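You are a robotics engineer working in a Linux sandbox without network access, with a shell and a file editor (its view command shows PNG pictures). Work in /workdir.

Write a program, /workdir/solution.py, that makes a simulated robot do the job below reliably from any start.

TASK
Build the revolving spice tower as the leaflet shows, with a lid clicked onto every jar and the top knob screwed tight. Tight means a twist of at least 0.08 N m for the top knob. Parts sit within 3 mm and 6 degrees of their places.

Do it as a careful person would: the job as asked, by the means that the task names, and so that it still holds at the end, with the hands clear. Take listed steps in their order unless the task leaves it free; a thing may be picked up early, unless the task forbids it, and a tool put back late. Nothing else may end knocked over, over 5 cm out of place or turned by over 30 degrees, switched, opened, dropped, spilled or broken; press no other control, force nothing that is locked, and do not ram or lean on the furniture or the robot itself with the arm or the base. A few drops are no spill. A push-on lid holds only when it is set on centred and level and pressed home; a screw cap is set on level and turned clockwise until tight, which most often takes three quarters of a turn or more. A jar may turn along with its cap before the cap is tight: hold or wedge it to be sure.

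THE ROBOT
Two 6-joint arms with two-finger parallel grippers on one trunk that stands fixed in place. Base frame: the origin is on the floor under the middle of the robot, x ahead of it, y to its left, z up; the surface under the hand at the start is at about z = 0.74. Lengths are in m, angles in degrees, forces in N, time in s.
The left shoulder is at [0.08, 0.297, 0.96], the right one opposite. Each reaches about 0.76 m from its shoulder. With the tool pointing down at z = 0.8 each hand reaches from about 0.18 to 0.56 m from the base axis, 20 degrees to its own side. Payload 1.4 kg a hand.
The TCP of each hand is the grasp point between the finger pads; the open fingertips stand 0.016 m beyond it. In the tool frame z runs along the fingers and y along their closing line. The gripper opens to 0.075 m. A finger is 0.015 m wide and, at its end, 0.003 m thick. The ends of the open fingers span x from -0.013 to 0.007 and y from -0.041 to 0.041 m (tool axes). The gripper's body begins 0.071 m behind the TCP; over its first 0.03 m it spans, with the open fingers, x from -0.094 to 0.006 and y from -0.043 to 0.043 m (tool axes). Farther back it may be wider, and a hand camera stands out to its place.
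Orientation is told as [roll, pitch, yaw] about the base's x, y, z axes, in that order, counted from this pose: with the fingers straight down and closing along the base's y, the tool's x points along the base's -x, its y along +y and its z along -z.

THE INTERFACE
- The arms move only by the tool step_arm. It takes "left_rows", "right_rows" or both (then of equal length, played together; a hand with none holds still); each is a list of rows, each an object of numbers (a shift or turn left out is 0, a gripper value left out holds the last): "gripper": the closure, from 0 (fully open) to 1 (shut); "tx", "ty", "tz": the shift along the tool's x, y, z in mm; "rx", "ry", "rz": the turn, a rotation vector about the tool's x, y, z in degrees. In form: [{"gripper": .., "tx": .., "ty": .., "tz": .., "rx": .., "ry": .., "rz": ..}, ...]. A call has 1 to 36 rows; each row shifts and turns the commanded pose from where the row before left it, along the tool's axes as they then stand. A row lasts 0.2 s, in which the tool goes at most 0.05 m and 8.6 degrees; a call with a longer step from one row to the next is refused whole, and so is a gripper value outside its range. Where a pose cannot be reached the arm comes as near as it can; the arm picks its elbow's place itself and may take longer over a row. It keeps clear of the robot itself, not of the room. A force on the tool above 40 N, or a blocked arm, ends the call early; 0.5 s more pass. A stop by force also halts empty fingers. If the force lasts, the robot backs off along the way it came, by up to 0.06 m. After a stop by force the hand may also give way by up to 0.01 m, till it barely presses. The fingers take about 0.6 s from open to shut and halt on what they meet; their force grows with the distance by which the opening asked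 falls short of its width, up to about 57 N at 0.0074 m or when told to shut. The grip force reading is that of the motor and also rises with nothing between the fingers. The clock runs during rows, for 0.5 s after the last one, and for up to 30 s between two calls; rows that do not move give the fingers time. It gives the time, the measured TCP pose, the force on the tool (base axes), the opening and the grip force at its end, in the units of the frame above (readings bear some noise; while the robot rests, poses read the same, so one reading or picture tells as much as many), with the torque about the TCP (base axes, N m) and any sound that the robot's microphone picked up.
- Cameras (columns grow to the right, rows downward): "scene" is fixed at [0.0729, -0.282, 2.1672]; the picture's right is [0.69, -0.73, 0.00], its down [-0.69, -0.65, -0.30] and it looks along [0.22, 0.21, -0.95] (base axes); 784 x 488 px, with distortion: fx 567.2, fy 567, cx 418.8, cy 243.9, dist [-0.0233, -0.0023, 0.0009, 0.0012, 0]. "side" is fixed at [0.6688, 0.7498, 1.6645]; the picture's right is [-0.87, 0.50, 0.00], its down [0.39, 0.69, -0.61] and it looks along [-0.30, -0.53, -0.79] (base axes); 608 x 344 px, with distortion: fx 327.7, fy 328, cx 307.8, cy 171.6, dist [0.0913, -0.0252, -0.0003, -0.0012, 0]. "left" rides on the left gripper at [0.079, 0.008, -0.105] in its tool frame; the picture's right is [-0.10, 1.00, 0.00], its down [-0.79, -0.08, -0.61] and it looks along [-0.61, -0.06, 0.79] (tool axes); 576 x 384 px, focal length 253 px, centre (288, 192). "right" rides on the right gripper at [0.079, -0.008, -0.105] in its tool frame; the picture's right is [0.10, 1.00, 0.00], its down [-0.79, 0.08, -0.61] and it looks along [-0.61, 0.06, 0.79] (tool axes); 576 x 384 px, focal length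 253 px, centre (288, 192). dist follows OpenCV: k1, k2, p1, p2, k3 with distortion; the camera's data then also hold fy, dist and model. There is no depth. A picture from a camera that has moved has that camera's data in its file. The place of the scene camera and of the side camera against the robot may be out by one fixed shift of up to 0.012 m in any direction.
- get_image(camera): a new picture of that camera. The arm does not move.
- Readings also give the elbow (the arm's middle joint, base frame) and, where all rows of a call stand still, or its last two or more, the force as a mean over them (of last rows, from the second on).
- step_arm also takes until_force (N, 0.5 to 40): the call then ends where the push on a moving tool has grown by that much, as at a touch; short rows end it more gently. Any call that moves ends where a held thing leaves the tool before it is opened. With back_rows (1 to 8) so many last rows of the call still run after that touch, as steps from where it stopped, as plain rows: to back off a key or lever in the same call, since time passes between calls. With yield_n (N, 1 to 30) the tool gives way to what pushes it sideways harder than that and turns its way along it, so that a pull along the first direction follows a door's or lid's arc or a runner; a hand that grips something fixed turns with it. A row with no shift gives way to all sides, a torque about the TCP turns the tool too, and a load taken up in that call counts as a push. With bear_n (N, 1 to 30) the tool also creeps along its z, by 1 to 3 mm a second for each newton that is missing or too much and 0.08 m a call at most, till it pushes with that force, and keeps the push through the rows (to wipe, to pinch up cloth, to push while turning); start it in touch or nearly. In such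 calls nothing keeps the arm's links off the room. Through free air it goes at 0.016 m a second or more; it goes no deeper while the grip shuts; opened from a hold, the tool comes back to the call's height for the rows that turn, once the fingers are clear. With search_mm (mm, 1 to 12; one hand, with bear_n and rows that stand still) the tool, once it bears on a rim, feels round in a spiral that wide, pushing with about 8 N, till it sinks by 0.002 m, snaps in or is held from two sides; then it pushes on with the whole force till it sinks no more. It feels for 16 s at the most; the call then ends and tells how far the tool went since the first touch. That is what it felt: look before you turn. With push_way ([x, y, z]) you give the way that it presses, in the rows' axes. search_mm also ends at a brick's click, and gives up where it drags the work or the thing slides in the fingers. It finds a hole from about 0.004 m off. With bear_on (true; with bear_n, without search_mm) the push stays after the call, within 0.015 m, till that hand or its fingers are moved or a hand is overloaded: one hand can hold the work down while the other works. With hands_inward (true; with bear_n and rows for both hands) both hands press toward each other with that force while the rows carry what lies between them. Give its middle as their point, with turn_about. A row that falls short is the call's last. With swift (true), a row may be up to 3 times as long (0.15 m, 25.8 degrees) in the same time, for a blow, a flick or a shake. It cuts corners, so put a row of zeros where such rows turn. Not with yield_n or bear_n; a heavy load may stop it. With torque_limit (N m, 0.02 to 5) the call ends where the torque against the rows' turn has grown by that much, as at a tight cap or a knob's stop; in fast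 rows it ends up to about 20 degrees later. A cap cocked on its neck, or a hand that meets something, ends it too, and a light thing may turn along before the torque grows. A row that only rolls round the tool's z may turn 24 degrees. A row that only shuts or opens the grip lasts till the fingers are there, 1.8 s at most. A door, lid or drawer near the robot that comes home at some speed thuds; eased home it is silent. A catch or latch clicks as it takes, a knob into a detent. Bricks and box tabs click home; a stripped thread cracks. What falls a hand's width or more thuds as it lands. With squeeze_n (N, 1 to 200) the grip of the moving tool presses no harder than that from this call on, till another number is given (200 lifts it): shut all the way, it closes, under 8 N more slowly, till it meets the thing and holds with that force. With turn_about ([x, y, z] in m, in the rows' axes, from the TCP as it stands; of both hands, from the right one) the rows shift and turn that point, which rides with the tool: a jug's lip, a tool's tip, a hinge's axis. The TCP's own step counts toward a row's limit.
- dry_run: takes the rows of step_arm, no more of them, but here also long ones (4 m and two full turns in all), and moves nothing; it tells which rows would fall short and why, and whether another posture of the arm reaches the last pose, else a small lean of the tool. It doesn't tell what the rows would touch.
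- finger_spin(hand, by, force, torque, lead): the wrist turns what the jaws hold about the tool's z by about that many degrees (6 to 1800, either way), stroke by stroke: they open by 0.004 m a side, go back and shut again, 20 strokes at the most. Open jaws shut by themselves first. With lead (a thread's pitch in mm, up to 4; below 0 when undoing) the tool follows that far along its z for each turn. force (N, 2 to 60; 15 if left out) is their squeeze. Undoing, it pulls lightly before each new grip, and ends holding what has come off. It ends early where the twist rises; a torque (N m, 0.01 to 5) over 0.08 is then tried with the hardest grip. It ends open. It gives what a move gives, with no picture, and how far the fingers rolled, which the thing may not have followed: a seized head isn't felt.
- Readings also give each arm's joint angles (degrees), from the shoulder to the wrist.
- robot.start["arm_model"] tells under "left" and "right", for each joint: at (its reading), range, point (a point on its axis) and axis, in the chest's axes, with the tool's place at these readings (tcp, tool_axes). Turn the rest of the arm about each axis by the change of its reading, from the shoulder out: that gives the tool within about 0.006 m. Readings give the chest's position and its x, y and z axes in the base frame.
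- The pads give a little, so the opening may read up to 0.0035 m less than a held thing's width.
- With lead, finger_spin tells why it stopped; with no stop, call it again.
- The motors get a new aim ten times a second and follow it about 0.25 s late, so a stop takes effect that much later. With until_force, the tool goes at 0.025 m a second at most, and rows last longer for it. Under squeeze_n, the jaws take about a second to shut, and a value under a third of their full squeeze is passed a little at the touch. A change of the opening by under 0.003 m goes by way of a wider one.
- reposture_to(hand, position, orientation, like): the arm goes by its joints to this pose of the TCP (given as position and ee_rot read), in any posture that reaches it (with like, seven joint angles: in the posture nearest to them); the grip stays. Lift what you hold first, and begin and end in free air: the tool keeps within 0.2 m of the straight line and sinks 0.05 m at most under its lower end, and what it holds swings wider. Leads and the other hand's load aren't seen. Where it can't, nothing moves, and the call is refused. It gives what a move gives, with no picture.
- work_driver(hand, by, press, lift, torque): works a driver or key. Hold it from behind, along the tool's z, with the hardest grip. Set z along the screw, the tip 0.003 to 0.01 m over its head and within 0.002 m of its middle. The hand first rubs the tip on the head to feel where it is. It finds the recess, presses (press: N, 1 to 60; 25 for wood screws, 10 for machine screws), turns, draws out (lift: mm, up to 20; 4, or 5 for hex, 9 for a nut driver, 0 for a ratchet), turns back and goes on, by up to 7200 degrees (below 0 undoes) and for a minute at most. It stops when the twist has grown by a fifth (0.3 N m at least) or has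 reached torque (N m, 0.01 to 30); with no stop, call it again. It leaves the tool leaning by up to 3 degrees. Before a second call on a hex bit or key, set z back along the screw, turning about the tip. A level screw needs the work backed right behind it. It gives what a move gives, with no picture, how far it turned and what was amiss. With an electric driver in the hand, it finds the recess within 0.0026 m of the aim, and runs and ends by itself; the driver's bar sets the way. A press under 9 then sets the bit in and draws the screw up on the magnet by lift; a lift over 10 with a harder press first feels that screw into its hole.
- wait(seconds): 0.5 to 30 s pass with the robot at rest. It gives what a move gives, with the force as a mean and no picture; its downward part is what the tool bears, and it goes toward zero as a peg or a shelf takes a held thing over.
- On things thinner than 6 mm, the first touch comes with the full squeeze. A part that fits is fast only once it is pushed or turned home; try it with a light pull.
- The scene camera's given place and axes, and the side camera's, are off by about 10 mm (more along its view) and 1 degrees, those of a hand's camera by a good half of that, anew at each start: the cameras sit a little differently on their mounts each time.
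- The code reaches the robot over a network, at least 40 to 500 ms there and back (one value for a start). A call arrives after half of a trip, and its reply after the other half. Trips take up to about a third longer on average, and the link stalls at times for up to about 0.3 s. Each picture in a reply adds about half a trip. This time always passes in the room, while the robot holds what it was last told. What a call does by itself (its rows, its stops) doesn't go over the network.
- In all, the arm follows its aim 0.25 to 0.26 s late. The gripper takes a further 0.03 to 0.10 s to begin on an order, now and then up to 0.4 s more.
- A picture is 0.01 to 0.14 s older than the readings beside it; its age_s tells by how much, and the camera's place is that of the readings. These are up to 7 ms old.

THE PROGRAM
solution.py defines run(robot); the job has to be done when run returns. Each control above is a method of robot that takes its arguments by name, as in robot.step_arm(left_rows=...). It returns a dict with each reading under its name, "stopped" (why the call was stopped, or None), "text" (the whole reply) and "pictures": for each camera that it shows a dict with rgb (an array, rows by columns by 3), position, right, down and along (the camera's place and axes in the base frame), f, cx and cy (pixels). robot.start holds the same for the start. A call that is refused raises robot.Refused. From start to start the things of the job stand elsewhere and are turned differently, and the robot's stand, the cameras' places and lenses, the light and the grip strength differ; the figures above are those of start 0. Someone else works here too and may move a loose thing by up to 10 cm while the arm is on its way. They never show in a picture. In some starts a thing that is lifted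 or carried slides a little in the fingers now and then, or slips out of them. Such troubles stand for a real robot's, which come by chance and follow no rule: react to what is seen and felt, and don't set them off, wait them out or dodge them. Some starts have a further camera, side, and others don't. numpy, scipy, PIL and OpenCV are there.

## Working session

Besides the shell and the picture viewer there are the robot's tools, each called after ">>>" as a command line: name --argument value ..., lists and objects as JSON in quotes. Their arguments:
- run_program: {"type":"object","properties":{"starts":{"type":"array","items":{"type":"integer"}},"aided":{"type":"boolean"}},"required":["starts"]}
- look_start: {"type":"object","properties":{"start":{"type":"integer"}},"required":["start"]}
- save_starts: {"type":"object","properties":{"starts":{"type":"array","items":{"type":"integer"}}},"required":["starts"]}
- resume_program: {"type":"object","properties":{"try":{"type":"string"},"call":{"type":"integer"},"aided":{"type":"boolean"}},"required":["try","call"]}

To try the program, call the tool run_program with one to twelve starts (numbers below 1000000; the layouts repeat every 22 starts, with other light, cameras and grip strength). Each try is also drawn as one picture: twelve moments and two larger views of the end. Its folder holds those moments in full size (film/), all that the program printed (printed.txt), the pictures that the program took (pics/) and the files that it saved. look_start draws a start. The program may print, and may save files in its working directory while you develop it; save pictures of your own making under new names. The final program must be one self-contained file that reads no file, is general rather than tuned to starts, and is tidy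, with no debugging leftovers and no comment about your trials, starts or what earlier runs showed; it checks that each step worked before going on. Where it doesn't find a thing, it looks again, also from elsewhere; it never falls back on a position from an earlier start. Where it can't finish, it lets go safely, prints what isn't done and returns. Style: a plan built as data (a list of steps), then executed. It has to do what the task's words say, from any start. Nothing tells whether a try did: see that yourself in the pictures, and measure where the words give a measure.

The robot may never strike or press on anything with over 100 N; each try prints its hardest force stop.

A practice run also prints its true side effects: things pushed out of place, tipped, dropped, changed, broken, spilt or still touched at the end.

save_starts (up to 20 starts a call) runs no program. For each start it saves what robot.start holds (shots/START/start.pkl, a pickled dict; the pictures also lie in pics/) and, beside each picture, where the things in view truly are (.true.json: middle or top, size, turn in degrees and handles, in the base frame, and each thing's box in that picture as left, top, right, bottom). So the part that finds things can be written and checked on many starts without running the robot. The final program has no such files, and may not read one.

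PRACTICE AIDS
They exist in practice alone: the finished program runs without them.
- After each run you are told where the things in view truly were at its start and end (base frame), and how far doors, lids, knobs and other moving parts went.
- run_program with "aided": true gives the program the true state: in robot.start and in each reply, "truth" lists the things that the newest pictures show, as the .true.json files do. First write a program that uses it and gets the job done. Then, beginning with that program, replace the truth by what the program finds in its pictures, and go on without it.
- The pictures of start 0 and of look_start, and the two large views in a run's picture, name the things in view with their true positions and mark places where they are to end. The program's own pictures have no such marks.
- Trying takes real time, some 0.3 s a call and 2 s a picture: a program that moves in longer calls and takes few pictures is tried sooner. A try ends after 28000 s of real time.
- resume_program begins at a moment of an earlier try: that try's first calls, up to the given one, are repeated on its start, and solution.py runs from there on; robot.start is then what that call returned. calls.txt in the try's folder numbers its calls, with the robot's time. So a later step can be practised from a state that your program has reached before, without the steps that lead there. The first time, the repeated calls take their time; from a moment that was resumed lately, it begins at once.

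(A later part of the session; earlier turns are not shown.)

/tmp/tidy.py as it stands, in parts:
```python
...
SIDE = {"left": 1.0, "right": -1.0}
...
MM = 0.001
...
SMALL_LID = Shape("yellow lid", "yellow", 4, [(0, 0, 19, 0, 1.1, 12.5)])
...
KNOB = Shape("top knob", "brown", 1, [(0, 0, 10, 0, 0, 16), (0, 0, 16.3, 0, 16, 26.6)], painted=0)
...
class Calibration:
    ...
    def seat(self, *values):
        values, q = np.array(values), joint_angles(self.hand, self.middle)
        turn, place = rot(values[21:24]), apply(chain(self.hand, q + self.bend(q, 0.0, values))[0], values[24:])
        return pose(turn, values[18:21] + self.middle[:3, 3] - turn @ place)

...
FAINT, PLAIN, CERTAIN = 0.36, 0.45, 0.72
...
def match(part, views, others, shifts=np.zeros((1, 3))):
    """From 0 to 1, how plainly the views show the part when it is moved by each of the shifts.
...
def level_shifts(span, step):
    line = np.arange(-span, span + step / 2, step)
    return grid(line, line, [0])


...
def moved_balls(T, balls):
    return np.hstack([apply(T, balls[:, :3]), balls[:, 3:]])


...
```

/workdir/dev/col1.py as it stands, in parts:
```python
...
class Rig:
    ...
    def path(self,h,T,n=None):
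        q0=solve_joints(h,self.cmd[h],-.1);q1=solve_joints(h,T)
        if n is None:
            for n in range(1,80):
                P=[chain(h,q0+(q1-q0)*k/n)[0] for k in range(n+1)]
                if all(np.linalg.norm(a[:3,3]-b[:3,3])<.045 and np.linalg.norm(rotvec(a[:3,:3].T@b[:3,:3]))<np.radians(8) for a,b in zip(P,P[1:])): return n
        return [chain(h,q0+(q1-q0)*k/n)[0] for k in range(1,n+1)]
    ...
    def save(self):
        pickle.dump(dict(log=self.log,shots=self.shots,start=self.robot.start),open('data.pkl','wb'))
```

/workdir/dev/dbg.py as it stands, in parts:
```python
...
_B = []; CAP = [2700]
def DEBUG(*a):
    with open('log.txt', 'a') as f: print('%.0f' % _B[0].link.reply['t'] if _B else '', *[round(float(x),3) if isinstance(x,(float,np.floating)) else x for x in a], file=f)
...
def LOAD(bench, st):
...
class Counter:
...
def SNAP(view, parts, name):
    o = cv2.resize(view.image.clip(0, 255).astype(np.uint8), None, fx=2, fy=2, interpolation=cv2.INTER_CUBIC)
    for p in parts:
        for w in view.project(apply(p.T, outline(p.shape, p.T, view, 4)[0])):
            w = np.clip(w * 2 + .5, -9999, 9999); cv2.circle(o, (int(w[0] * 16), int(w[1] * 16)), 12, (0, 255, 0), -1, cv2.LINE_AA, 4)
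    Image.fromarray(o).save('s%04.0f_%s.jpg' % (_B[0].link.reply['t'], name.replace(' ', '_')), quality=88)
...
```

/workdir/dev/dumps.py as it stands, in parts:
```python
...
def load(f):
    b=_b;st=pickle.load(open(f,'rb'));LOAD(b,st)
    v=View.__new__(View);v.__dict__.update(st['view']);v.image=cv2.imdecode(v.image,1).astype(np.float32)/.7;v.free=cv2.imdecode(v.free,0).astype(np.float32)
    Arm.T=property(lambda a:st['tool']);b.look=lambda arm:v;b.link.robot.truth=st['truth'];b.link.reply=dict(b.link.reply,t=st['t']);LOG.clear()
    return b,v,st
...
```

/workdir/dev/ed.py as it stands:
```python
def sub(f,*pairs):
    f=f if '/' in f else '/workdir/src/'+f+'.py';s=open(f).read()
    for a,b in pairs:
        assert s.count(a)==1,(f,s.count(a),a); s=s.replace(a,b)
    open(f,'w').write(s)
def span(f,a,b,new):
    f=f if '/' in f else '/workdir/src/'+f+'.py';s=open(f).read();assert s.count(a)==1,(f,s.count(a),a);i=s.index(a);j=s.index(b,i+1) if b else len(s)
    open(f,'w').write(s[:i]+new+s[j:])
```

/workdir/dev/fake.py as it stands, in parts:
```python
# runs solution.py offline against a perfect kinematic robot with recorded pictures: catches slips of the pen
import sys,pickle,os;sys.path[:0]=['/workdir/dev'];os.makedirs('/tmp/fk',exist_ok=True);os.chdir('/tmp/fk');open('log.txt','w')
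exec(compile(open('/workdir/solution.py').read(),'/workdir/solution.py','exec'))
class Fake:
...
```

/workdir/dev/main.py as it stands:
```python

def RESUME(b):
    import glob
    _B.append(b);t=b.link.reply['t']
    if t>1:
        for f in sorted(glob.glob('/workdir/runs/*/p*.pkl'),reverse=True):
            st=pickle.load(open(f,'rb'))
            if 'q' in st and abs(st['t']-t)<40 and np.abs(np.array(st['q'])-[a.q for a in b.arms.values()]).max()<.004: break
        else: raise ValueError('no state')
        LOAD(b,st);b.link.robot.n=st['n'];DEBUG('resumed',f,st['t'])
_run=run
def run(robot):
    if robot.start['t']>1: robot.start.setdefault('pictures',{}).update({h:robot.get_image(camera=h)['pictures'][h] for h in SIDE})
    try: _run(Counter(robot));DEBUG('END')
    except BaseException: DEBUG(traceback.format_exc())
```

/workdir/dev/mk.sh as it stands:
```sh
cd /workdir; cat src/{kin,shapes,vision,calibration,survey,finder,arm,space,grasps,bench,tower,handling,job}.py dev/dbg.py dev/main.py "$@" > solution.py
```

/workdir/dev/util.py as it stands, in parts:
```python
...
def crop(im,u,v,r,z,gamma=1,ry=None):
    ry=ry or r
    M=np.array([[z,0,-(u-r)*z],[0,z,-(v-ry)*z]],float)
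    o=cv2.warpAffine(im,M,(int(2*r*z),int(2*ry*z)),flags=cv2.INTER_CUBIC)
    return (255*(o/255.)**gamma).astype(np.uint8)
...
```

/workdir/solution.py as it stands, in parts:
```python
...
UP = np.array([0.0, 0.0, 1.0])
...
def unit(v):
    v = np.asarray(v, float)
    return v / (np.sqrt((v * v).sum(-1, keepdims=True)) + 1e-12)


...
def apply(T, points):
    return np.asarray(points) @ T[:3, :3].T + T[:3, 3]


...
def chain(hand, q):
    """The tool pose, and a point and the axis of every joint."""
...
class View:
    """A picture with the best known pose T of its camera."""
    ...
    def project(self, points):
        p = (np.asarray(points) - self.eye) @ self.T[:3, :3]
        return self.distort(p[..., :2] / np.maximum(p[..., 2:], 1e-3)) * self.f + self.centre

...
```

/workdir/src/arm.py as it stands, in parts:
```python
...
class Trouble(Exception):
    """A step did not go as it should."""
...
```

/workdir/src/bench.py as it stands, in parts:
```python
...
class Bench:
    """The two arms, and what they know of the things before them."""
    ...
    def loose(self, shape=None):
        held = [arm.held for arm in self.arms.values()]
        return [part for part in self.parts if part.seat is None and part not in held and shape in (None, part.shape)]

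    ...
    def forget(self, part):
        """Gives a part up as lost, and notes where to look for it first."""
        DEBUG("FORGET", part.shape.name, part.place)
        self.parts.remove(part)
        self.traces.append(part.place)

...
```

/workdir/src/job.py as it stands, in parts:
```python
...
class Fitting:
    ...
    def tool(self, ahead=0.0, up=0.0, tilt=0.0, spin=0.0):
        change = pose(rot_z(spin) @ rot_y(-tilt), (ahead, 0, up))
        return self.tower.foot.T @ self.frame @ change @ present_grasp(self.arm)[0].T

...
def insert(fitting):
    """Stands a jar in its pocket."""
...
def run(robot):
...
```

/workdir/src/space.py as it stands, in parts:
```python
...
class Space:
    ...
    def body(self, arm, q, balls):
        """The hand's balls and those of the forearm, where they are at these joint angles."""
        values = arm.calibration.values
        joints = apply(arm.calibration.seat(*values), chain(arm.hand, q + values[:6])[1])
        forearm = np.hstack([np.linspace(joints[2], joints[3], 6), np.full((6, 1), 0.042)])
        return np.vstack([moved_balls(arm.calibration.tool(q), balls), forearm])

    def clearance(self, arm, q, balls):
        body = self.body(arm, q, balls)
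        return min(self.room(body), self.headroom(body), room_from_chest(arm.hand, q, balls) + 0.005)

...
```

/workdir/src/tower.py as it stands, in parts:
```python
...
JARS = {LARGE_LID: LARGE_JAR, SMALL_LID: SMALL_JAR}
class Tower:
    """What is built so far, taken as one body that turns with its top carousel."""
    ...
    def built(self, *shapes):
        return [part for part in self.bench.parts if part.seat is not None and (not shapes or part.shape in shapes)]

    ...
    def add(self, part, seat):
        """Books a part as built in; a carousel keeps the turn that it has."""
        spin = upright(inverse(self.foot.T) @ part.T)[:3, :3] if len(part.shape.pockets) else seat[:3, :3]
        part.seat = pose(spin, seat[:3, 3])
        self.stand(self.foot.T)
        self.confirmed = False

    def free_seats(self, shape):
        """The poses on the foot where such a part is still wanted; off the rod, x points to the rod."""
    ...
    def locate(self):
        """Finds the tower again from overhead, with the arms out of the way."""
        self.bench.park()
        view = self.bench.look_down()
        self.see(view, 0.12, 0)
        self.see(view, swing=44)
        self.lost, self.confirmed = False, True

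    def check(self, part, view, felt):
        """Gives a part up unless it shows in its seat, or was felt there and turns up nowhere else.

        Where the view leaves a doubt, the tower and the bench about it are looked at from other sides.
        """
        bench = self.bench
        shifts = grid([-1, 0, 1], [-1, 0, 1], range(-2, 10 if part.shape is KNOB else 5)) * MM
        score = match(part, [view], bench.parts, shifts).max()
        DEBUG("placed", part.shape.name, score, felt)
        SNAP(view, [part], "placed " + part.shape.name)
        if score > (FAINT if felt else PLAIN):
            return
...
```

View /tmp/m.png

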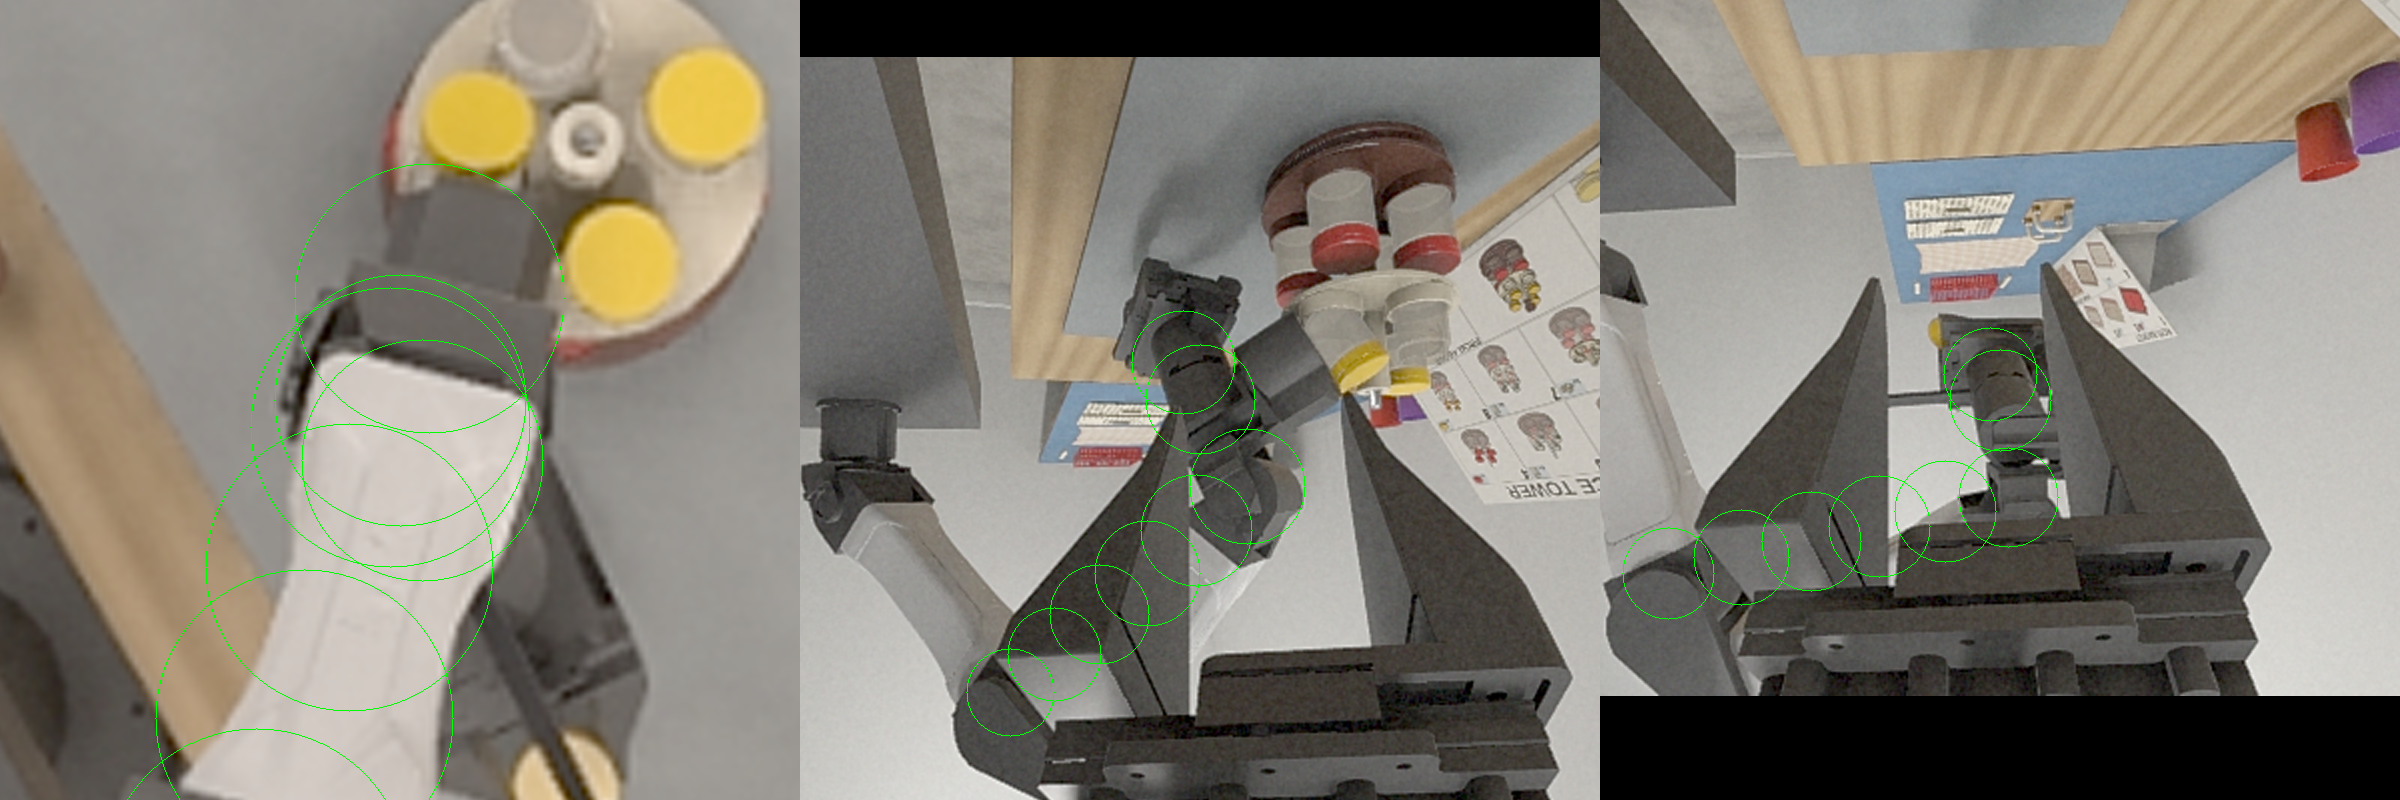

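```bash
cd /workdir; cat src/grasps.py; cat > /tmp/ov.py <<'E'
import pickle,sys
exec(open('/workdir/solution.py').read())
out=pickle.load(open(sys.argv[1],'rb')); ims=[]
for c,q,pic in [out[1],out[3]]:
    v=View(c,pic); print(c,np.degrees(q))
    T,pts,ax=chain('right',q)
    s=6 if c=='scene' else 4
    im=cv2.resize(np.uint8(255*(np.asarray(pic['rgb'])/255.)**.45),None,fx=s,fy=s,interpolation=cv2.INTER_CUBIC)
    d=-ax[4]; a=unit(np.cross(d,UP)); b=np.cross(d,a)
    for L,col in ((0.0,(0,0,255)),(.04,(255,0,0)),(.095,(0,255,0))):
        ring=np.array([pts[4]+d*L+.032*(a*math.cos(t)+b*math.sin(t)) for t in np.linspace(0,6.28,60)])
        cv2.polylines(im,[np.int32(v.project(ring)*s)],True,col,1)
    for z in (-.09,-.13,-.166):
        ring=apply(T,np.array([(-.044+.03*math.cos(t),.03*math.sin(t),z) for t in np.linspace(0,6.28,60)]))
        cv2.polylines(im,[np.int32(v.project(ring)*s)],True,(255,255,0),1)
    w=(v.project(pts[4:5])[0]*s).astype(int)
    im=np.pad(im,((400,400),(400,400),(0,0)))[w[1]:w[1]+800,w[0]:w[0]+800]
    if im.shape[:2]==(800,800): ims.append(im)
Image.fromarray(np.hstack(ims[:3])).save('/tmp/m.png')
E
python3 /tmp/ov.py runs/034_start223/probe.pkl
```

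```text
# ---------------------------------------------------------------- choosing grasps

FINGER_END = MM * np.array([(6, 0, 16), (-5, 0, 16), (-9, 0, 12)])
FINGERTIPS = np.vstack([FINGER_END + (0, side, 0) for side in (-0.003, 0.003)])
HAND_CORNERS = MM * np.vstack([(89, 0, -121, 11), grid([-94, 6], [-43, 43], [-64], [0])])
SPIN_ANGLES = np.radians(np.arange(-180, 180, 7.5))
SPINS = np.array([pose(rot_z(angle)) for angle in SPIN_ANGLES])

# Where the pads may go on each part: how far off its axis, the height of the fingers' lowest point (below zero:
# counted from the top, with the part upside down) and the width, all in mm, and what speaks against it.
GRIPS = {
    LARGE_CAROUSEL: [(46, 5.5, 51.4, 0), (0, 17, 24, 1)],
    SMALL_CAROUSEL: [(0, 34, 24, 0), (0, 45, 24, 0.5)],
    LARGE_JAR: [(0, 22, 44, 0), (0, 33, 44, 0.5), (0, 39, 44, 2), (0, 47.5, 40, 3), (0, -22, 44, 0)],
    SMALL_JAR: [(0, 18, 36, 0), (0, 26, 36, 0.5), (0, 31, 36, 2), (0, 38.5, 32, 3), (0, -16, 36, 0)],
    LARGE_LID: [(0, 2.2, 46, 0), (4, 2.2, 46, 3), (0, -2.2, 46, 0)],
    SMALL_LID: [(0, 2.2, 38, 0), (4, 2.2, 38, 3), (0, -2.2, 38, 0)],
    SPACER: [(0, 20, 22, 0), (0, 30, 22, 0), (0, 36, 22, 0.3), (0, 42, 22, 1.5), (2, 20, 22, 2)],
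    KNOB: [(0, 11, 32, 0), (0, 16, 32, 1), (0, -2.2, 32, 0)],
}


# A way to hold a part: T is the tool's pose in the part's frame.
Grasp = collections.namedtuple("Grasp", "T width cost", defaults=[0.0, 0.0])


def headed(T):
    """A tool pose in a part's frame, spun about the part's axis till the fingers head along x."""
    return pose(level_axes(T).T) @ T


@functools.cache
def grasps(shape):
    found, part = [], Part(shape, np.eye(4))
    for (off, lowest, width, cost), lean in itertools.product(GRIPS[shape], np.radians(np.arange(-88, 89, 4))):
        R = tool_pose((0, 0, 0), 0, lean)[:3, :3]
        T = pose(R, (-off * MM - (R @ PAD)[0], 0, abs(lowest) * MM - (FINGER_END @ R[2]).min()))
        if lowest < 0:
            T = shape.flip @ T
        balls = moved_balls(T, hand_balls("left", (width + 10) * MM))
        if (distance_to(part, balls[:, :3]) - balls[:, 3]).min() > 0.001:
            found.append(Grasp(headed(T), width * MM, cost + abs(lean) / 2))
    return found


def touches(points=FINGERTIPS):
    """The ways to set the lowest of these points of the tool on a spot, as grasps of nothing."""
    angles = np.radians(grid([*range(0, 60, 5), *range(60, 73, 2)], range(-90, 91, 15)))
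    turns = [rot_y(math.pi - lean) @ rot_z(roll) for lean, roll in angles]
    return [Grasp(pose(R, -R @ points[points @ R[2] < (points @ R[2]).min() + 0.0003].mean(0))) for R in turns]


def hooks(shape, points):
    """The ways to lay the tool across the rim of a part's top so that its end dips behind, where x points."""
    dips = [(heading, shape.radius * rot_z(heading / 2)[:, 0] + rot_z(heading) @ (0.008, 0, -0.003))
            for heading in np.radians(np.arange(-75, 76, 15))]
    return [Grasp(pose(rot_z(heading), dip) @ tip.T, cost=heading ** 2)
            for tip in touches(points) if tip.T[0, 2] > 0.6 for heading, dip in dips]


def strain(arm, poses):
    """How awkward tool poses are: a swung or rolled wrist, a straight elbow, joints near their ends, mishaps."""
    values = arm.calibration.values
    q = joint_angles(arm.hand, inverse(arm.calibration.seat(*values)) @ poses)
    left = np.minimum(spare(q), spare(q - values[:6]))
    cost = ((q[..., 4] - math.pi / 2) ** 2 + 0.3 * q[..., 5] ** 2 + ramp(q[..., 2], 1.3, 0.4) ** 2
            + 2 * (ramp(left, 0.35, 0) ** 2).sum(-1))
    for T in arm.mishaps:
        cost = cost + 2 * np.exp(-(((poses - T)[..., :3, :] / (0.3, 0.3, 0.3, 0.04)) ** 2).sum((-1, -2)))
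    lowest = poses[..., 2, 3] + (poses[..., 2, :3] @ HAND_CORNERS[:, :3].T - HAND_CORNERS[:, 3]).min(-1)
    return np.where((left.min(-1) > JOINT_MARGIN) & (lowest > TABLE_Z), cost, np.inf)


class Reach:
    """How an arm gets to a part's place: the tool's poses, from T there to the one above, and the opening."""

    def __init__(self, stop, grasp, spin, gap):
        self.arm, self.grasp, self.gap = stop.arm, grasp, gap
        self.place = stop.place @ spin
        self.poses = stop.tool_poses(spin, grasp.T)
        self.T, self.above = self.poses[0], self.poses[-1]


class Stop:
    """A pose in which a part is taken up or put down, and how easily an arm gets there.

    costs has a row for each grasp and a column for each spin of it about the part's axis. way lists the
    part's poses from there on out, each as a shift and a change in the part's own frame.
    """

    def __init__(self, arm, space, place, options, way, extra=0.0):
        self.arm, self.space, self.place, self.grasps, self.way, self.gaps = arm, space, place, options, way, {}
        poses = self.tool_poses(SPINS, np.array([grasp.T for grasp in options])[:, None])
        askew, gripping = np.abs(poses[0, ..., 2, 1]), options[0].width > 0
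        self.raking = arm.held and not gripping
        self.costs = strain(arm, poses).max(0) + 12 * askew ** 2 + extra
        self.costs[(askew > 0.5) & gripping] = np.inf

    def tool_poses(self, spin, grasp):
        return np.array([shifted(self.place, shift) @ spin @ change @ grasp for shift, change in self.way])

    def room(self, poses, gap):
        balls, room = laden_balls(self.arm) if self.raking else hand_balls(self.arm.hand, gap), 0.012
        for start, end in zip(poses, poses[1:]):
            twist = difference(end, start)
            for share in np.linspace(0, 1, 2 + int(np.linalg.norm(twist[:3]) / 0.025)):
                q = self.arm.calibration.joints(nudged(start, share * twist))
                if q is None or self.space.headroom(body := self.space.body(self.arm, q, balls)) < 0.0005:
                    return 0
                room = min(self.space.room(body, room), 0.0012 + room_from_chest(self.arm.hand, q, balls) / 3)
                if room < 0.0018:
                    return 0
        return room

    def confirm(self, row):
        """Checks a grasp's easiest spins for room till one stays the easiest; tells if nothing changed."""
        before, grasp, costs = len(self.gaps), self.grasps[row], self.costs[row]
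        while np.isfinite(costs.min()) and (row, column := costs.argmin()) not in self.gaps:
            poses, choices = self.tool_poses(SPINS[column], grasp.T), [(np.inf, 0)]
            for play, cost in ((0.01, 0.4), (0.018, 0)):
                gap = min(grasp.width + play, FULL_GAP)
                if not (room := self.room(poses, gap)):
                    break
                choices.append((cost + 2 * ramp(room, 0.012, 0) ** 2, gap))
            cost, self.gaps[row, column] = min(choices)
            costs[column] += cost
        return len(self.gaps) == before

    def reach(self, row=0):
        self.confirm(row)
        column = self.costs[row].argmin()
        if np.isinf(self.costs[row, column]):
            return None
        return Reach(self, self.grasps[row], SPINS[column], self.gaps[row, column])


def straight_up(shape):
    return [(0, np.eye(4)), (UP * (0.03 + shape.height / 2), np.eye(4))]


def easiest(stops):
    """The reach that costs least at any of these stops, or None."""
    while stops:
        stop = min(stops, key=lambda stop: stop.costs.min())
        if stop.confirm(row := stop.costs.min(1).argmin()):
            return stop.reach(row)
    return None


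def cheapest_carries(stops):
    """The cost and the (take, put) reaches that bring a part from the first place to the last, or None.

    stops has a row for each place and a column for each arm; the part may rest at the places between.
    """
    options = stops[0][0].grasps
    fees = np.tile([1.2 + grasp.cost / 2 for grasp in options], len(stops[0]))
    while True:
        links = np.array([np.concatenate([stop.costs.min(1) for stop in row]) for row in stops]) + fees
        graph = np.zeros((sum(links.shape),) * 2)
        graph[:len(stops), len(stops):] = np.where(np.isinf(links), 0, links)
        costs, onward = dijkstra(graph, directed=False, indices=len(stops) - 1, return_predecessors=True)
        if np.isinf(costs[0]):
            return None
        visits, place = [], 0
        while (hold := onward[place]) >= 0:
            arm, row = divmod(hold - len(stops), len(options))
            visits += [(stops[place][arm], row), (stops[place := onward[hold]][arm], row)]
        if all([stop.confirm(row) for stop, row in visits]):
            reaches = [stop.reach(row) for stop, row in visits]
            return costs[0], list(zip(reaches[::2], reaches[1::2]))


def viewpoint(arm, space, target, turn=0.0, height=0.23):
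    """Joint angles from which the hand's camera looks down at a place as steeply as it can, or None."""
    balls = hand_balls(arm.hand, FULL_GAP)
    for lean in np.radians(np.arange(-5, 61, 5)):
        for share in (1, 0.5, 0):
            T = tool_pose((0, 0, target[2] + height), bearing(arm.hand, target) + share * turn, lean)
            camera = T @ arm.calibration.mount
            ray = camera[:3, :3] @ (0, -0.4, 1)
            T = shifted(T, target - camera[:3, 3] - ray * (target[2] - camera[2, 3]) / ray[2])
            q = arm.calibration.joints(T, 2 * JOINT_MARGIN)
            if q is not None and q[2] > math.radians(42) and space.clearance(arm, q, balls) > 0.025:
                return q
    return None
left [ 44.18  49.74  89.6   66.87 107.9  -37.21]
scene [  0.07  20.91  89.4   69.7  149.5   -0.1 ]
```

View /tmp/m.png

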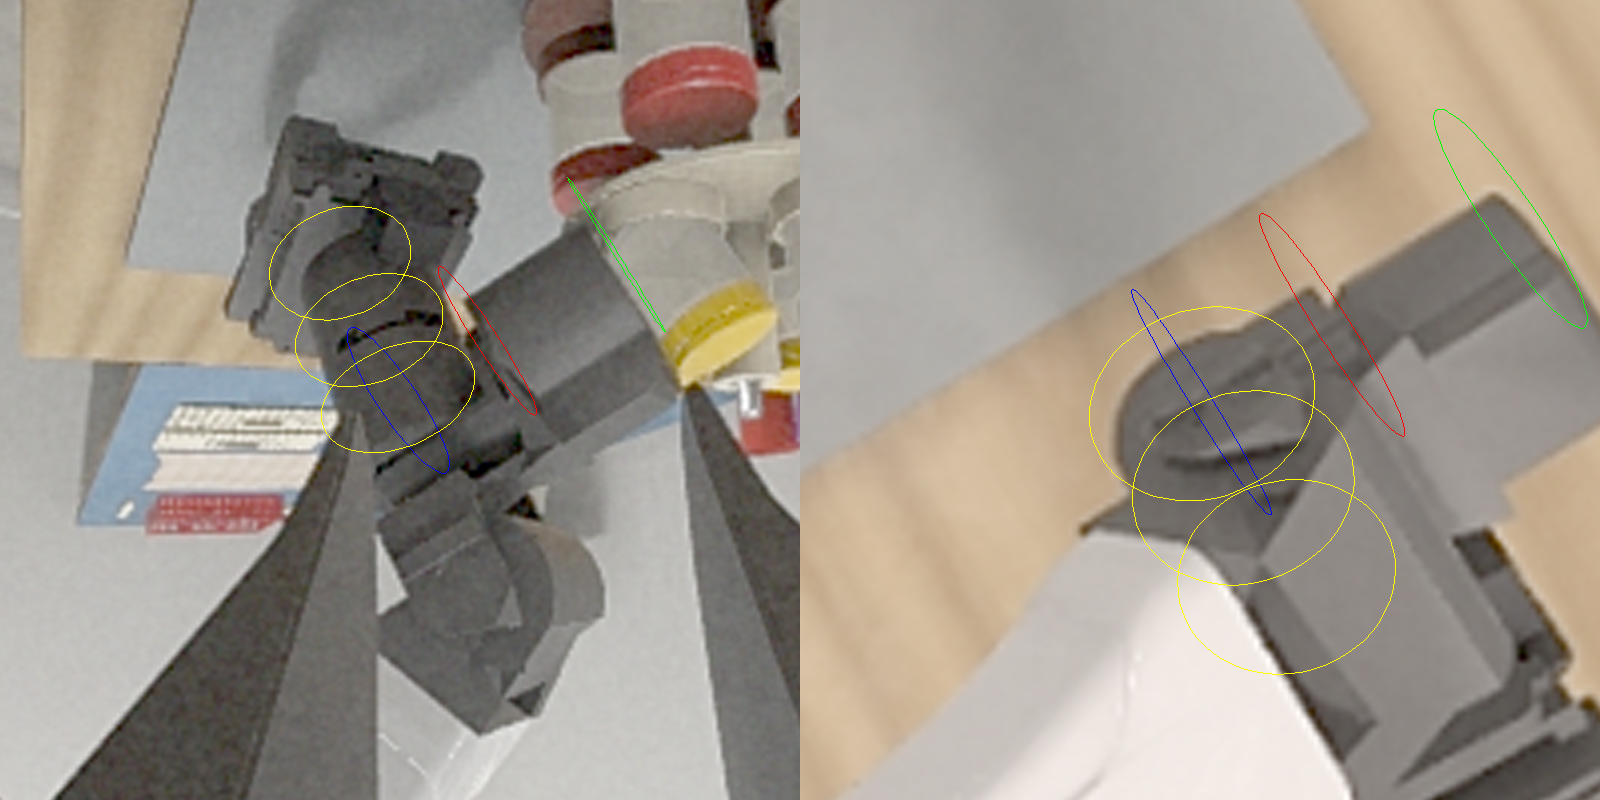

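```bash
cd /workdir; nproc; grep -n "def match" -A32 src/vision.py; grep -n "FAINT, PLAIN\|FAINT =\|PLAIN =" src/*.py; grep -n "def level_shifts" -A5 src/*.py; grep -n "def open_edges" -A22 src/vision.py; cat dev/ed.py; grep -h -A1 overhead runs/0{29,30,31}*/log.txt | grep -v "^--" | head -12; ls runs/032_start22*/pics/*scene.png
```

```text
2
src/finder.py:5:FAINT, PLAIN, CERTAIN = 0.36, 0.45, 0.72
src/finder.py:171:def level_shifts(span, step):
src/finder.py-172-    line = np.arange(-span, span + step / 2, step)
src/finder.py-173-    return grid(line, line, [0])
src/finder.py-174-
src/finder.py-175-
src/finder.py-176-def fit_pose(part, views, others, slack, reaches=(4, 3, 2.5), frame=None, riders=()):
def sub(f,*pairs):
    f=f if '/' in f else '/workdir/src/'+f+'.py';s=open(f).read()
    for a,b in pairs:
        assert s.count(a)==1,(f,s.count(a),a); s=s.replace(a,b)
    open(f,'w').write(s)
def span(f,a,b,new):
    f=f if '/' in f else '/workdir/src/'+f+'.py';s=open(f).read();assert s.count(a)==1,(f,s.count(a),a);i=s.index(a);j=s.index(b,i+1) if b else len(s)
    open(f,'w').write(s[:i]+new+s[j:])
621 overhead
621 tower 0.824 [ 2.  -0.2 -0.2 -0.7]
671 overhead
671 tower 0.786 [ 0.9  1.2 -0.8 -0.2]
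605 overhead
605 tower 0.702 [-0.7 -0.  -0.4 -0.3]
671 overhead
671 tower 0.698 [-0.7 -0.3  0.1  0.2]
705 overhead
705 tower 0.841 [ 0.9  0.7  0.4 -0.3]
781 overhead
781 tower 0.798 [ 0.1 -0.8 -0.3  0. ]
runs/032_start220/pics/000_scene.png
runs/032_start220/pics/007_scene.png
runs/032_start220/pics/344_scene.png
runs/032_start220/pics/357_scene.png
runs/032_start220/pics/389_scene.png
runs/032_start220/pics/402_scene.png
runs/032_start221/pics/000_scene.png
runs/032_start221/pics/007_scene.png
runs/032_start221/pics/069_scene.png
runs/032_start221/pics/090_scene.png
runs/032_start221/pics/395_scene.png
runs/032_start221/pics/451_scene.png
runs/032_start221/pics/628_scene.png
runs/032_start222/pics/000_scene.png
runs/032_start222/pics/007_scene.png
runs/032_start222/pics/350_scene.png
runs/032_start222/pics/379_scene.png
runs/032_start222/pics/448_scene.png
runs/032_start222/pics/556_scene.png
runs/032_start223/pics/000_scene.png
runs/032_start223/pics/007_scene.png
runs/032_start223/pics/070_scene.png
runs/032_start223/pics/244_scene.png
runs/032_start223/pics/403_scene.png
runs/032_start223/pics/429_scene.png
runs/032_start223/pics/723_scene.png
runs/032_start224/pics/000_scene.png
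runs/032_start224/pics/007_scene.png
runs/032_start224/pics/332_scene.png
runs/032_start224/pics/368_scene.png
runs/032_start224/pics/458_scene.png
runs/032_start224/pics/639_scene.png
runs/032_start225/pics/000_scene.png
runs/032_start225/pics/007_scene.png
runs/032_start225/pics/078_scene.png
runs/032_start225/pics/413_scene.png
runs/032_start225/pics/438_scene.png
runs/032_start225/pics/466_scene.png
runs/032_start225/pics/592_scene.png
```

```bash
cd /workdir; grep -n "^def match" -A30 src/finder.py; grep -n "^def open_edges" -A16 src/*.py | cut -d- -f3-; grep -n "^class View" -A22 src/vision.py; python3 -c "
from PIL import Image, ImageDraw
import numpy as np
P={220:(.49,.09),221:(.49,.09),222:(.568,.034),223:(.441,.04),224:(.559,-.027),225:(.539,-.011)}
import json
W=Image.new('RGB',(1800,300+200))
import glob
for i,(s,p) in enumerate(P.items()):
    c=json.load(open(f'runs/032_start{s}/pics/000_scene.json')); d=np.array([*p,.9])-c['position']
    u=c['cx']+c['f']*d@c['right']/(d@c['along']); v=c['cy']+c['f']*d@c['down']/(d@c['along'])
    im=Image.open(glob.glob(f'runs/032_start{s}/film/11_*')[0]); k=im.size[0]/Image.open(f'runs/032_start{s}/pics/000_scene.png').size[0]
    W.paste(im.crop([int(x*k) for x in (u-55,v-55,u+55,v+55)]).resize((300,300),Image.LANCZOS),(300*i,0))
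    f=sorted(glob.glob(f'runs/032_start{s}/pics/*.png'))[-1]
    W.paste(Image.open(f).crop((138,0,438,200)),(300*i,300))
W.save('/tmp/m.png')
"
```

```text
125:def match(part, views, others, shifts=np.zeros((1, 3))):
126-    """From 0 to 1, how plainly the views show the part when it is moved by each of the shifts.
127-
128-    Where a view has a map of patches, the part must also fill its patch and end where that ends.
129-    """
130-    edged, edges, filled, fills = np.zeros(len(shifts)), 1.0, 0, 0
131-    for view in views:
132-        points, _, normals, kinds, tint = open_edges(view, part, others)
133-        if len(points) < 8:
134-            continue
135-        weight, some = math.sqrt(len(points)), slice(None, None, len(points) // 90 + 1)
136-        points, normals, kinds = points[some], np.float32(normals[some]), kinds[some]
137-        uv = view.project(apply(part.T, points))
138-        if len(shifts) > 1:
139-            moved = np.stack([view.project(apply(part.T, points) + MM * e) - uv for e in np.eye(3)])
140-            uv = uv + np.tensordot(shifts / MM, moved, 1)
141-        uv = np.float32(uv).reshape(len(shifts), -1, 2)
142-        contrast = edge_contrast(view, uv, normals, kinds, tint)
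143-        plain = (kinds == CREASE) | (kinds == PALE_RIM)
144-        along = normals[plain, ::-1] * np.float32([1, -1])
145-        contrast[:, plain] -= edge_contrast(view, uv[:, plain], along, kinds[plain], tint)
146-        light = sample(view.image, uv[len(uv) // 2]).mean()
147-        edged += np.tanh(contrast / (1 + 0.07 * light)).mean(1) * weight
148-        edges += weight
149-        rim = (kinds >= RIM) & (points[:, 2] < 0.1)
150-        if view.patches is not None and rim.any():
151-            inner, outer = (sample(view.patches, uv[:, rim] + k * normals[rim]) for k in (-2, 3))
152-            filled += (inner - outer).mean(1) * weight
153-            fills += (np.abs(inner) + np.abs(outer)).mean(1) * weight
154-    return edged / edges if np.ndim(fills) == 0 else (edged / edges + filled / (fills + 8)) / 2
155-
src/survey.py:57:def open_edges(view, thing, others):
    """The edges of a thing that nothing hides: points, pixel places, normals, kinds and tint."""
    points, tangents, kinds, tint = thing.edges(view)
    world = apply(thing.T, points)
    uv, normals = view.normals(world, tangents @ thing.T[:3, :3].T)
    keep = view.shows(uv)
    rays = unit(world - view.eye)
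    for other in others:
        if other is not thing and keep.any():
            size = other.shape.radius + other.shape.height / 2
            near = np.linalg.norm(np.cross(rays, other.middle - view.eye), axis=1) < size
            if near.any():
                keep[near] &= ~hidden(other.shape, other.T, world[near], view.eye, MM)
    return points[keep], uv[keep], normals[keep], kinds[keep], tint


def sight(view, thing, others, reach):
45:class View:
46-    """A picture with the best known pose T of its camera."""
47-
48-    def __init__(self, camera, picture, gains=1):
49-        self.camera = camera
50-        self.image = cv2.GaussianBlur(np.asarray(picture["rgb"], np.float32), (0, 0), 0.6) * gains
51-        axes = np.array([picture["right"], picture["down"], picture["along"]], float).T
52-        self.T = self.given = pose(rot(rotvec(axes)), picture["position"])
53-        self.f = np.array([picture["f"], picture.get("fy", picture["f"])], float)
54-        self.centre = np.array([picture["cx"], picture["cy"]]) - 0.5
55-        self.dist = np.asarray(picture["dist"], float) if picture.get("dist") is not None else None
56-        self.free = np.zeros(self.image.shape[:2], np.float32)
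57-        self.free[3:-3, 3:-3] = 1
58-        self.patches = None
59-
60-    @property
61-    def eye(self):
62-        return self.T[:3, 3]
63-
64-    def distort(self, xy):
65-        if self.dist is None:
66-            return xy
67-        k1, k2, p1, p2, k3 = self.dist
```

View /tmp/m.png

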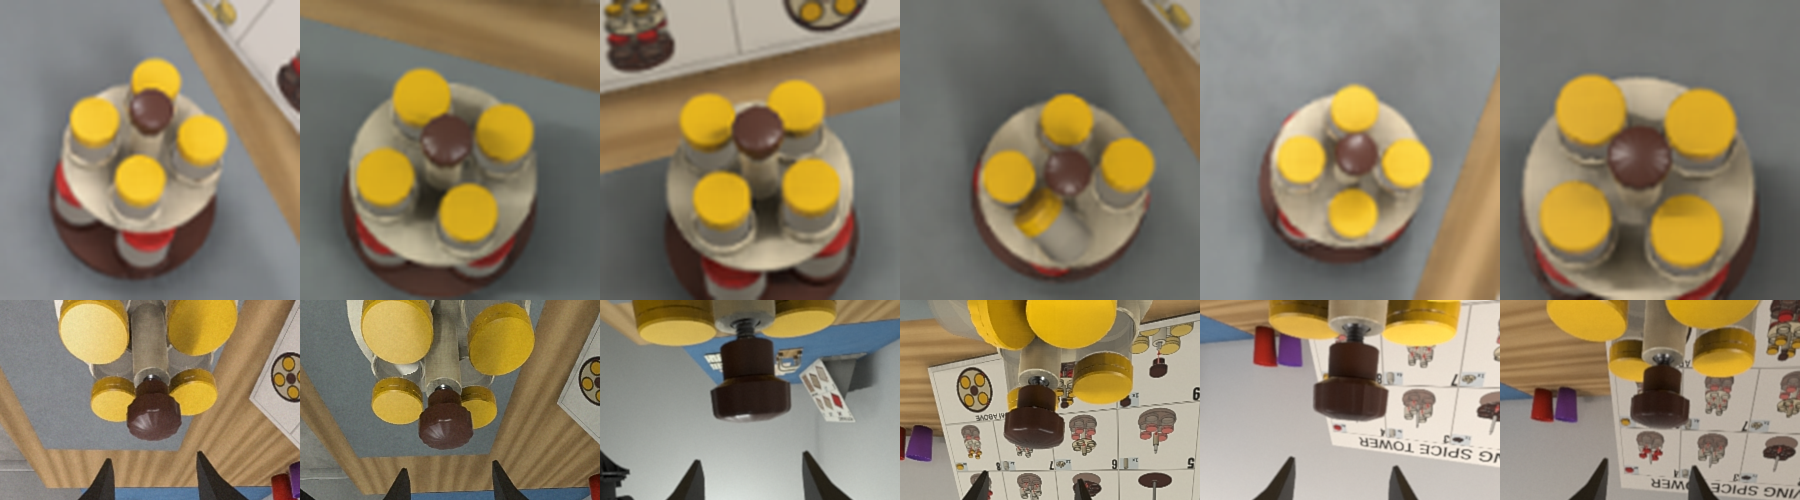

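```bash
cd /workdir; cat > /tmp/e.py <<'E'
import sys; sys.path.insert(0,'/workdir/dev')
from ed import *
span('space','        """The hand\'s balls and those of the forearm','    def clearance','''        """The balls of the hand, the forearm and the wrist's jutting motor, where they are at these joint angles."""
        values = arm.calibration.values
        _, joints, axes = chain(arm.hand, q + values[:6])
        forearm = np.c_[np.linspace(joints[2], joints[3], 6), [0.042] * 6]
        motor = np.c_[joints[4] + np.outer((0.04, 0.07), axes[4] * SIDE[arm.hand]), [0.046] * 2]
        return np.vstack([moved_balls(arm.calibration.tool(q), balls),
                          moved_balls(arm.calibration.seat(*values), np.vstack([forearm, motor]))])

''')
sub('tower',('''        """Finds the tower again from overhead, with the arms out of the way."""
''','''        """Finds the tower again from overhead, with the arms out of the way, and gives that view."""
'''),('''        self.lost, self.confirmed = False, True
''','''        self.lost, self.confirmed = False, True
        return view

    def review(self):
        """Looks that each lid on the top carousel is still over its pocket, and gives up a jar whose lid is not."""
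        view, self.confirmed = self.locate(), False
        for lid in (part for part in self.riders if part.shape in JARS):
            DEBUG("review", match(lid, [view], self.bench.parts, level_shifts(0.004, MM)).max())
            if match(lid, [view], self.bench.parts, level_shifts(0.004, MM)).max() < PLAIN:
                jar = min(self.built(JARS[lid.shape]), key=lambda jar: np.linalg.norm(jar.top - lid.place))
                self.bench.forget(jar)
                raise Trouble(f"a {jar.shape.name} no longer stands upright under its lid")
'''))
E
python3 /tmp/e.py; bash dev/mk.sh; cat > /tmp/rv.py <<'E'
import sys,glob,json; sys.argv=['x']
exec(open('/workdir/dev/fake.py').read().split("if __name__")[0])
DUMPING=False; SNAP=lambda *a:0
def test(run,frame,state,own=True):
    b=Bench(Counter(Fake())); _B[:]=[b]; LOAD(b,pickle.load(open(state,'rb'))); b.out=None
    t=Tower(b)
    for k in b.loose(KNOB): t.add(k,t.free_seats(KNOB)[0])
    pic=json.load(open(run+'/pics/000_scene.json')); size=Image.open(run+'/pics/000_scene.png').size
    im=Image.open(frame).convert('RGB'); k=min(640/size[0],400/size[1]); w,h=size[0]*k,size[1]*k
    if im.size!=size: im=im.resize(size,Image.BICUBIC,box=((im.size[0]-w)/2 if im.size[0]>w+1 else 0,(im.size[1]-h)/2 if im.size[1]>h+1 else 0,min(im.size[0],(im.size[0]+w)/2),min(im.size[1],(im.size[1]+h)/2)))
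    pic['rgb']=np.array(im); b.link.picture=lambda c:pic
    if not own: b.overhead=None
    v=t.locate()
    print(run[-12:],[round(float(match(l,[v],b.parts,level_shifts(.004,MM)).max()),2) for l in t.built(SMALL_LID)],flush=True)
test('/workdir/runs/032_start223',glob.glob('/workdir/runs/032_start223/film/11_*')[0],'/workdir/runs/029_start179/p21.pkl',False)
test('/workdir/runs/032_start223','/workdir/runs/032_start223/pics/723_scene.png','/workdir/runs/029_start179/p21.pkl',False)
for r in sorted(glob.glob('/workdir/runs/02[79]_*')+glob.glob('/workdir/runs/03[01]_*')):
    if os.path.exists(r+'/p21.pkl'): test(r,glob.glob(r+'/film/11_*')[0],r+'/p21.pkl')
E
time python3 /tmp/rv.py
```

```text
032_start223 [0.03, 0.84, 0.84, 0.84]
032_start223 [0.15, 0.84, 0.84, 0.15]
027_start172 [0.83, 0.84, 0.84, 0.82]
027_start176 [0.83, 0.85, 0.85, 0.85]
027_start180 [0.84, 0.86, 0.85, 0.86]
027_start182 [0.86, 0.86, 0.84, 0.86]
027_start189 [0.86, 0.86, 0.85, 0.85]
027_start190 [0.85, 0.85, 0.82, 0.85]
029_start177 [0.84, 0.83, 0.84, 0.85]
029_start178 [0.85, 0.82, 0.83, 0.85]
029_start179 [0.85, 0.85, 0.85, 0.82]
029_start181 [0.85, 0.85, 0.85, 0.84]
029_start184 [0.85, 0.85, 0.85, 0.83]
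030_start185 [0.83, 0.81, 0.81, 0.83]
030_start186 [0.84, 0.84, 0.84, 0.84]
030_start187 [0.85, 0.85, 0.82, 0.85]
030_start188 [0.83, 0.85, 0.85, 0.85]
030_start191 [0.84, 0.84, 0.84, 0.79]
030_start205 [0.82, 0.84, 0.84, 0.84]
031_start173 [0.85, 0.85, 0.83, 0.85]
031_start174 [0.85, 0.83, 0.85, 0.83]
031_start175 [0.86, 0.84, 0.86, 0.86]
031_start192 [0.86, 0.86, 0.86, 0.86]
031_start193 [0.82, 0.85, 0.85, 0.85]
031_start209 [0.85, 0.85, 0.86, 0.86]
real	0m36.119s
user	0m41.178s
sys	0m0.407s
```

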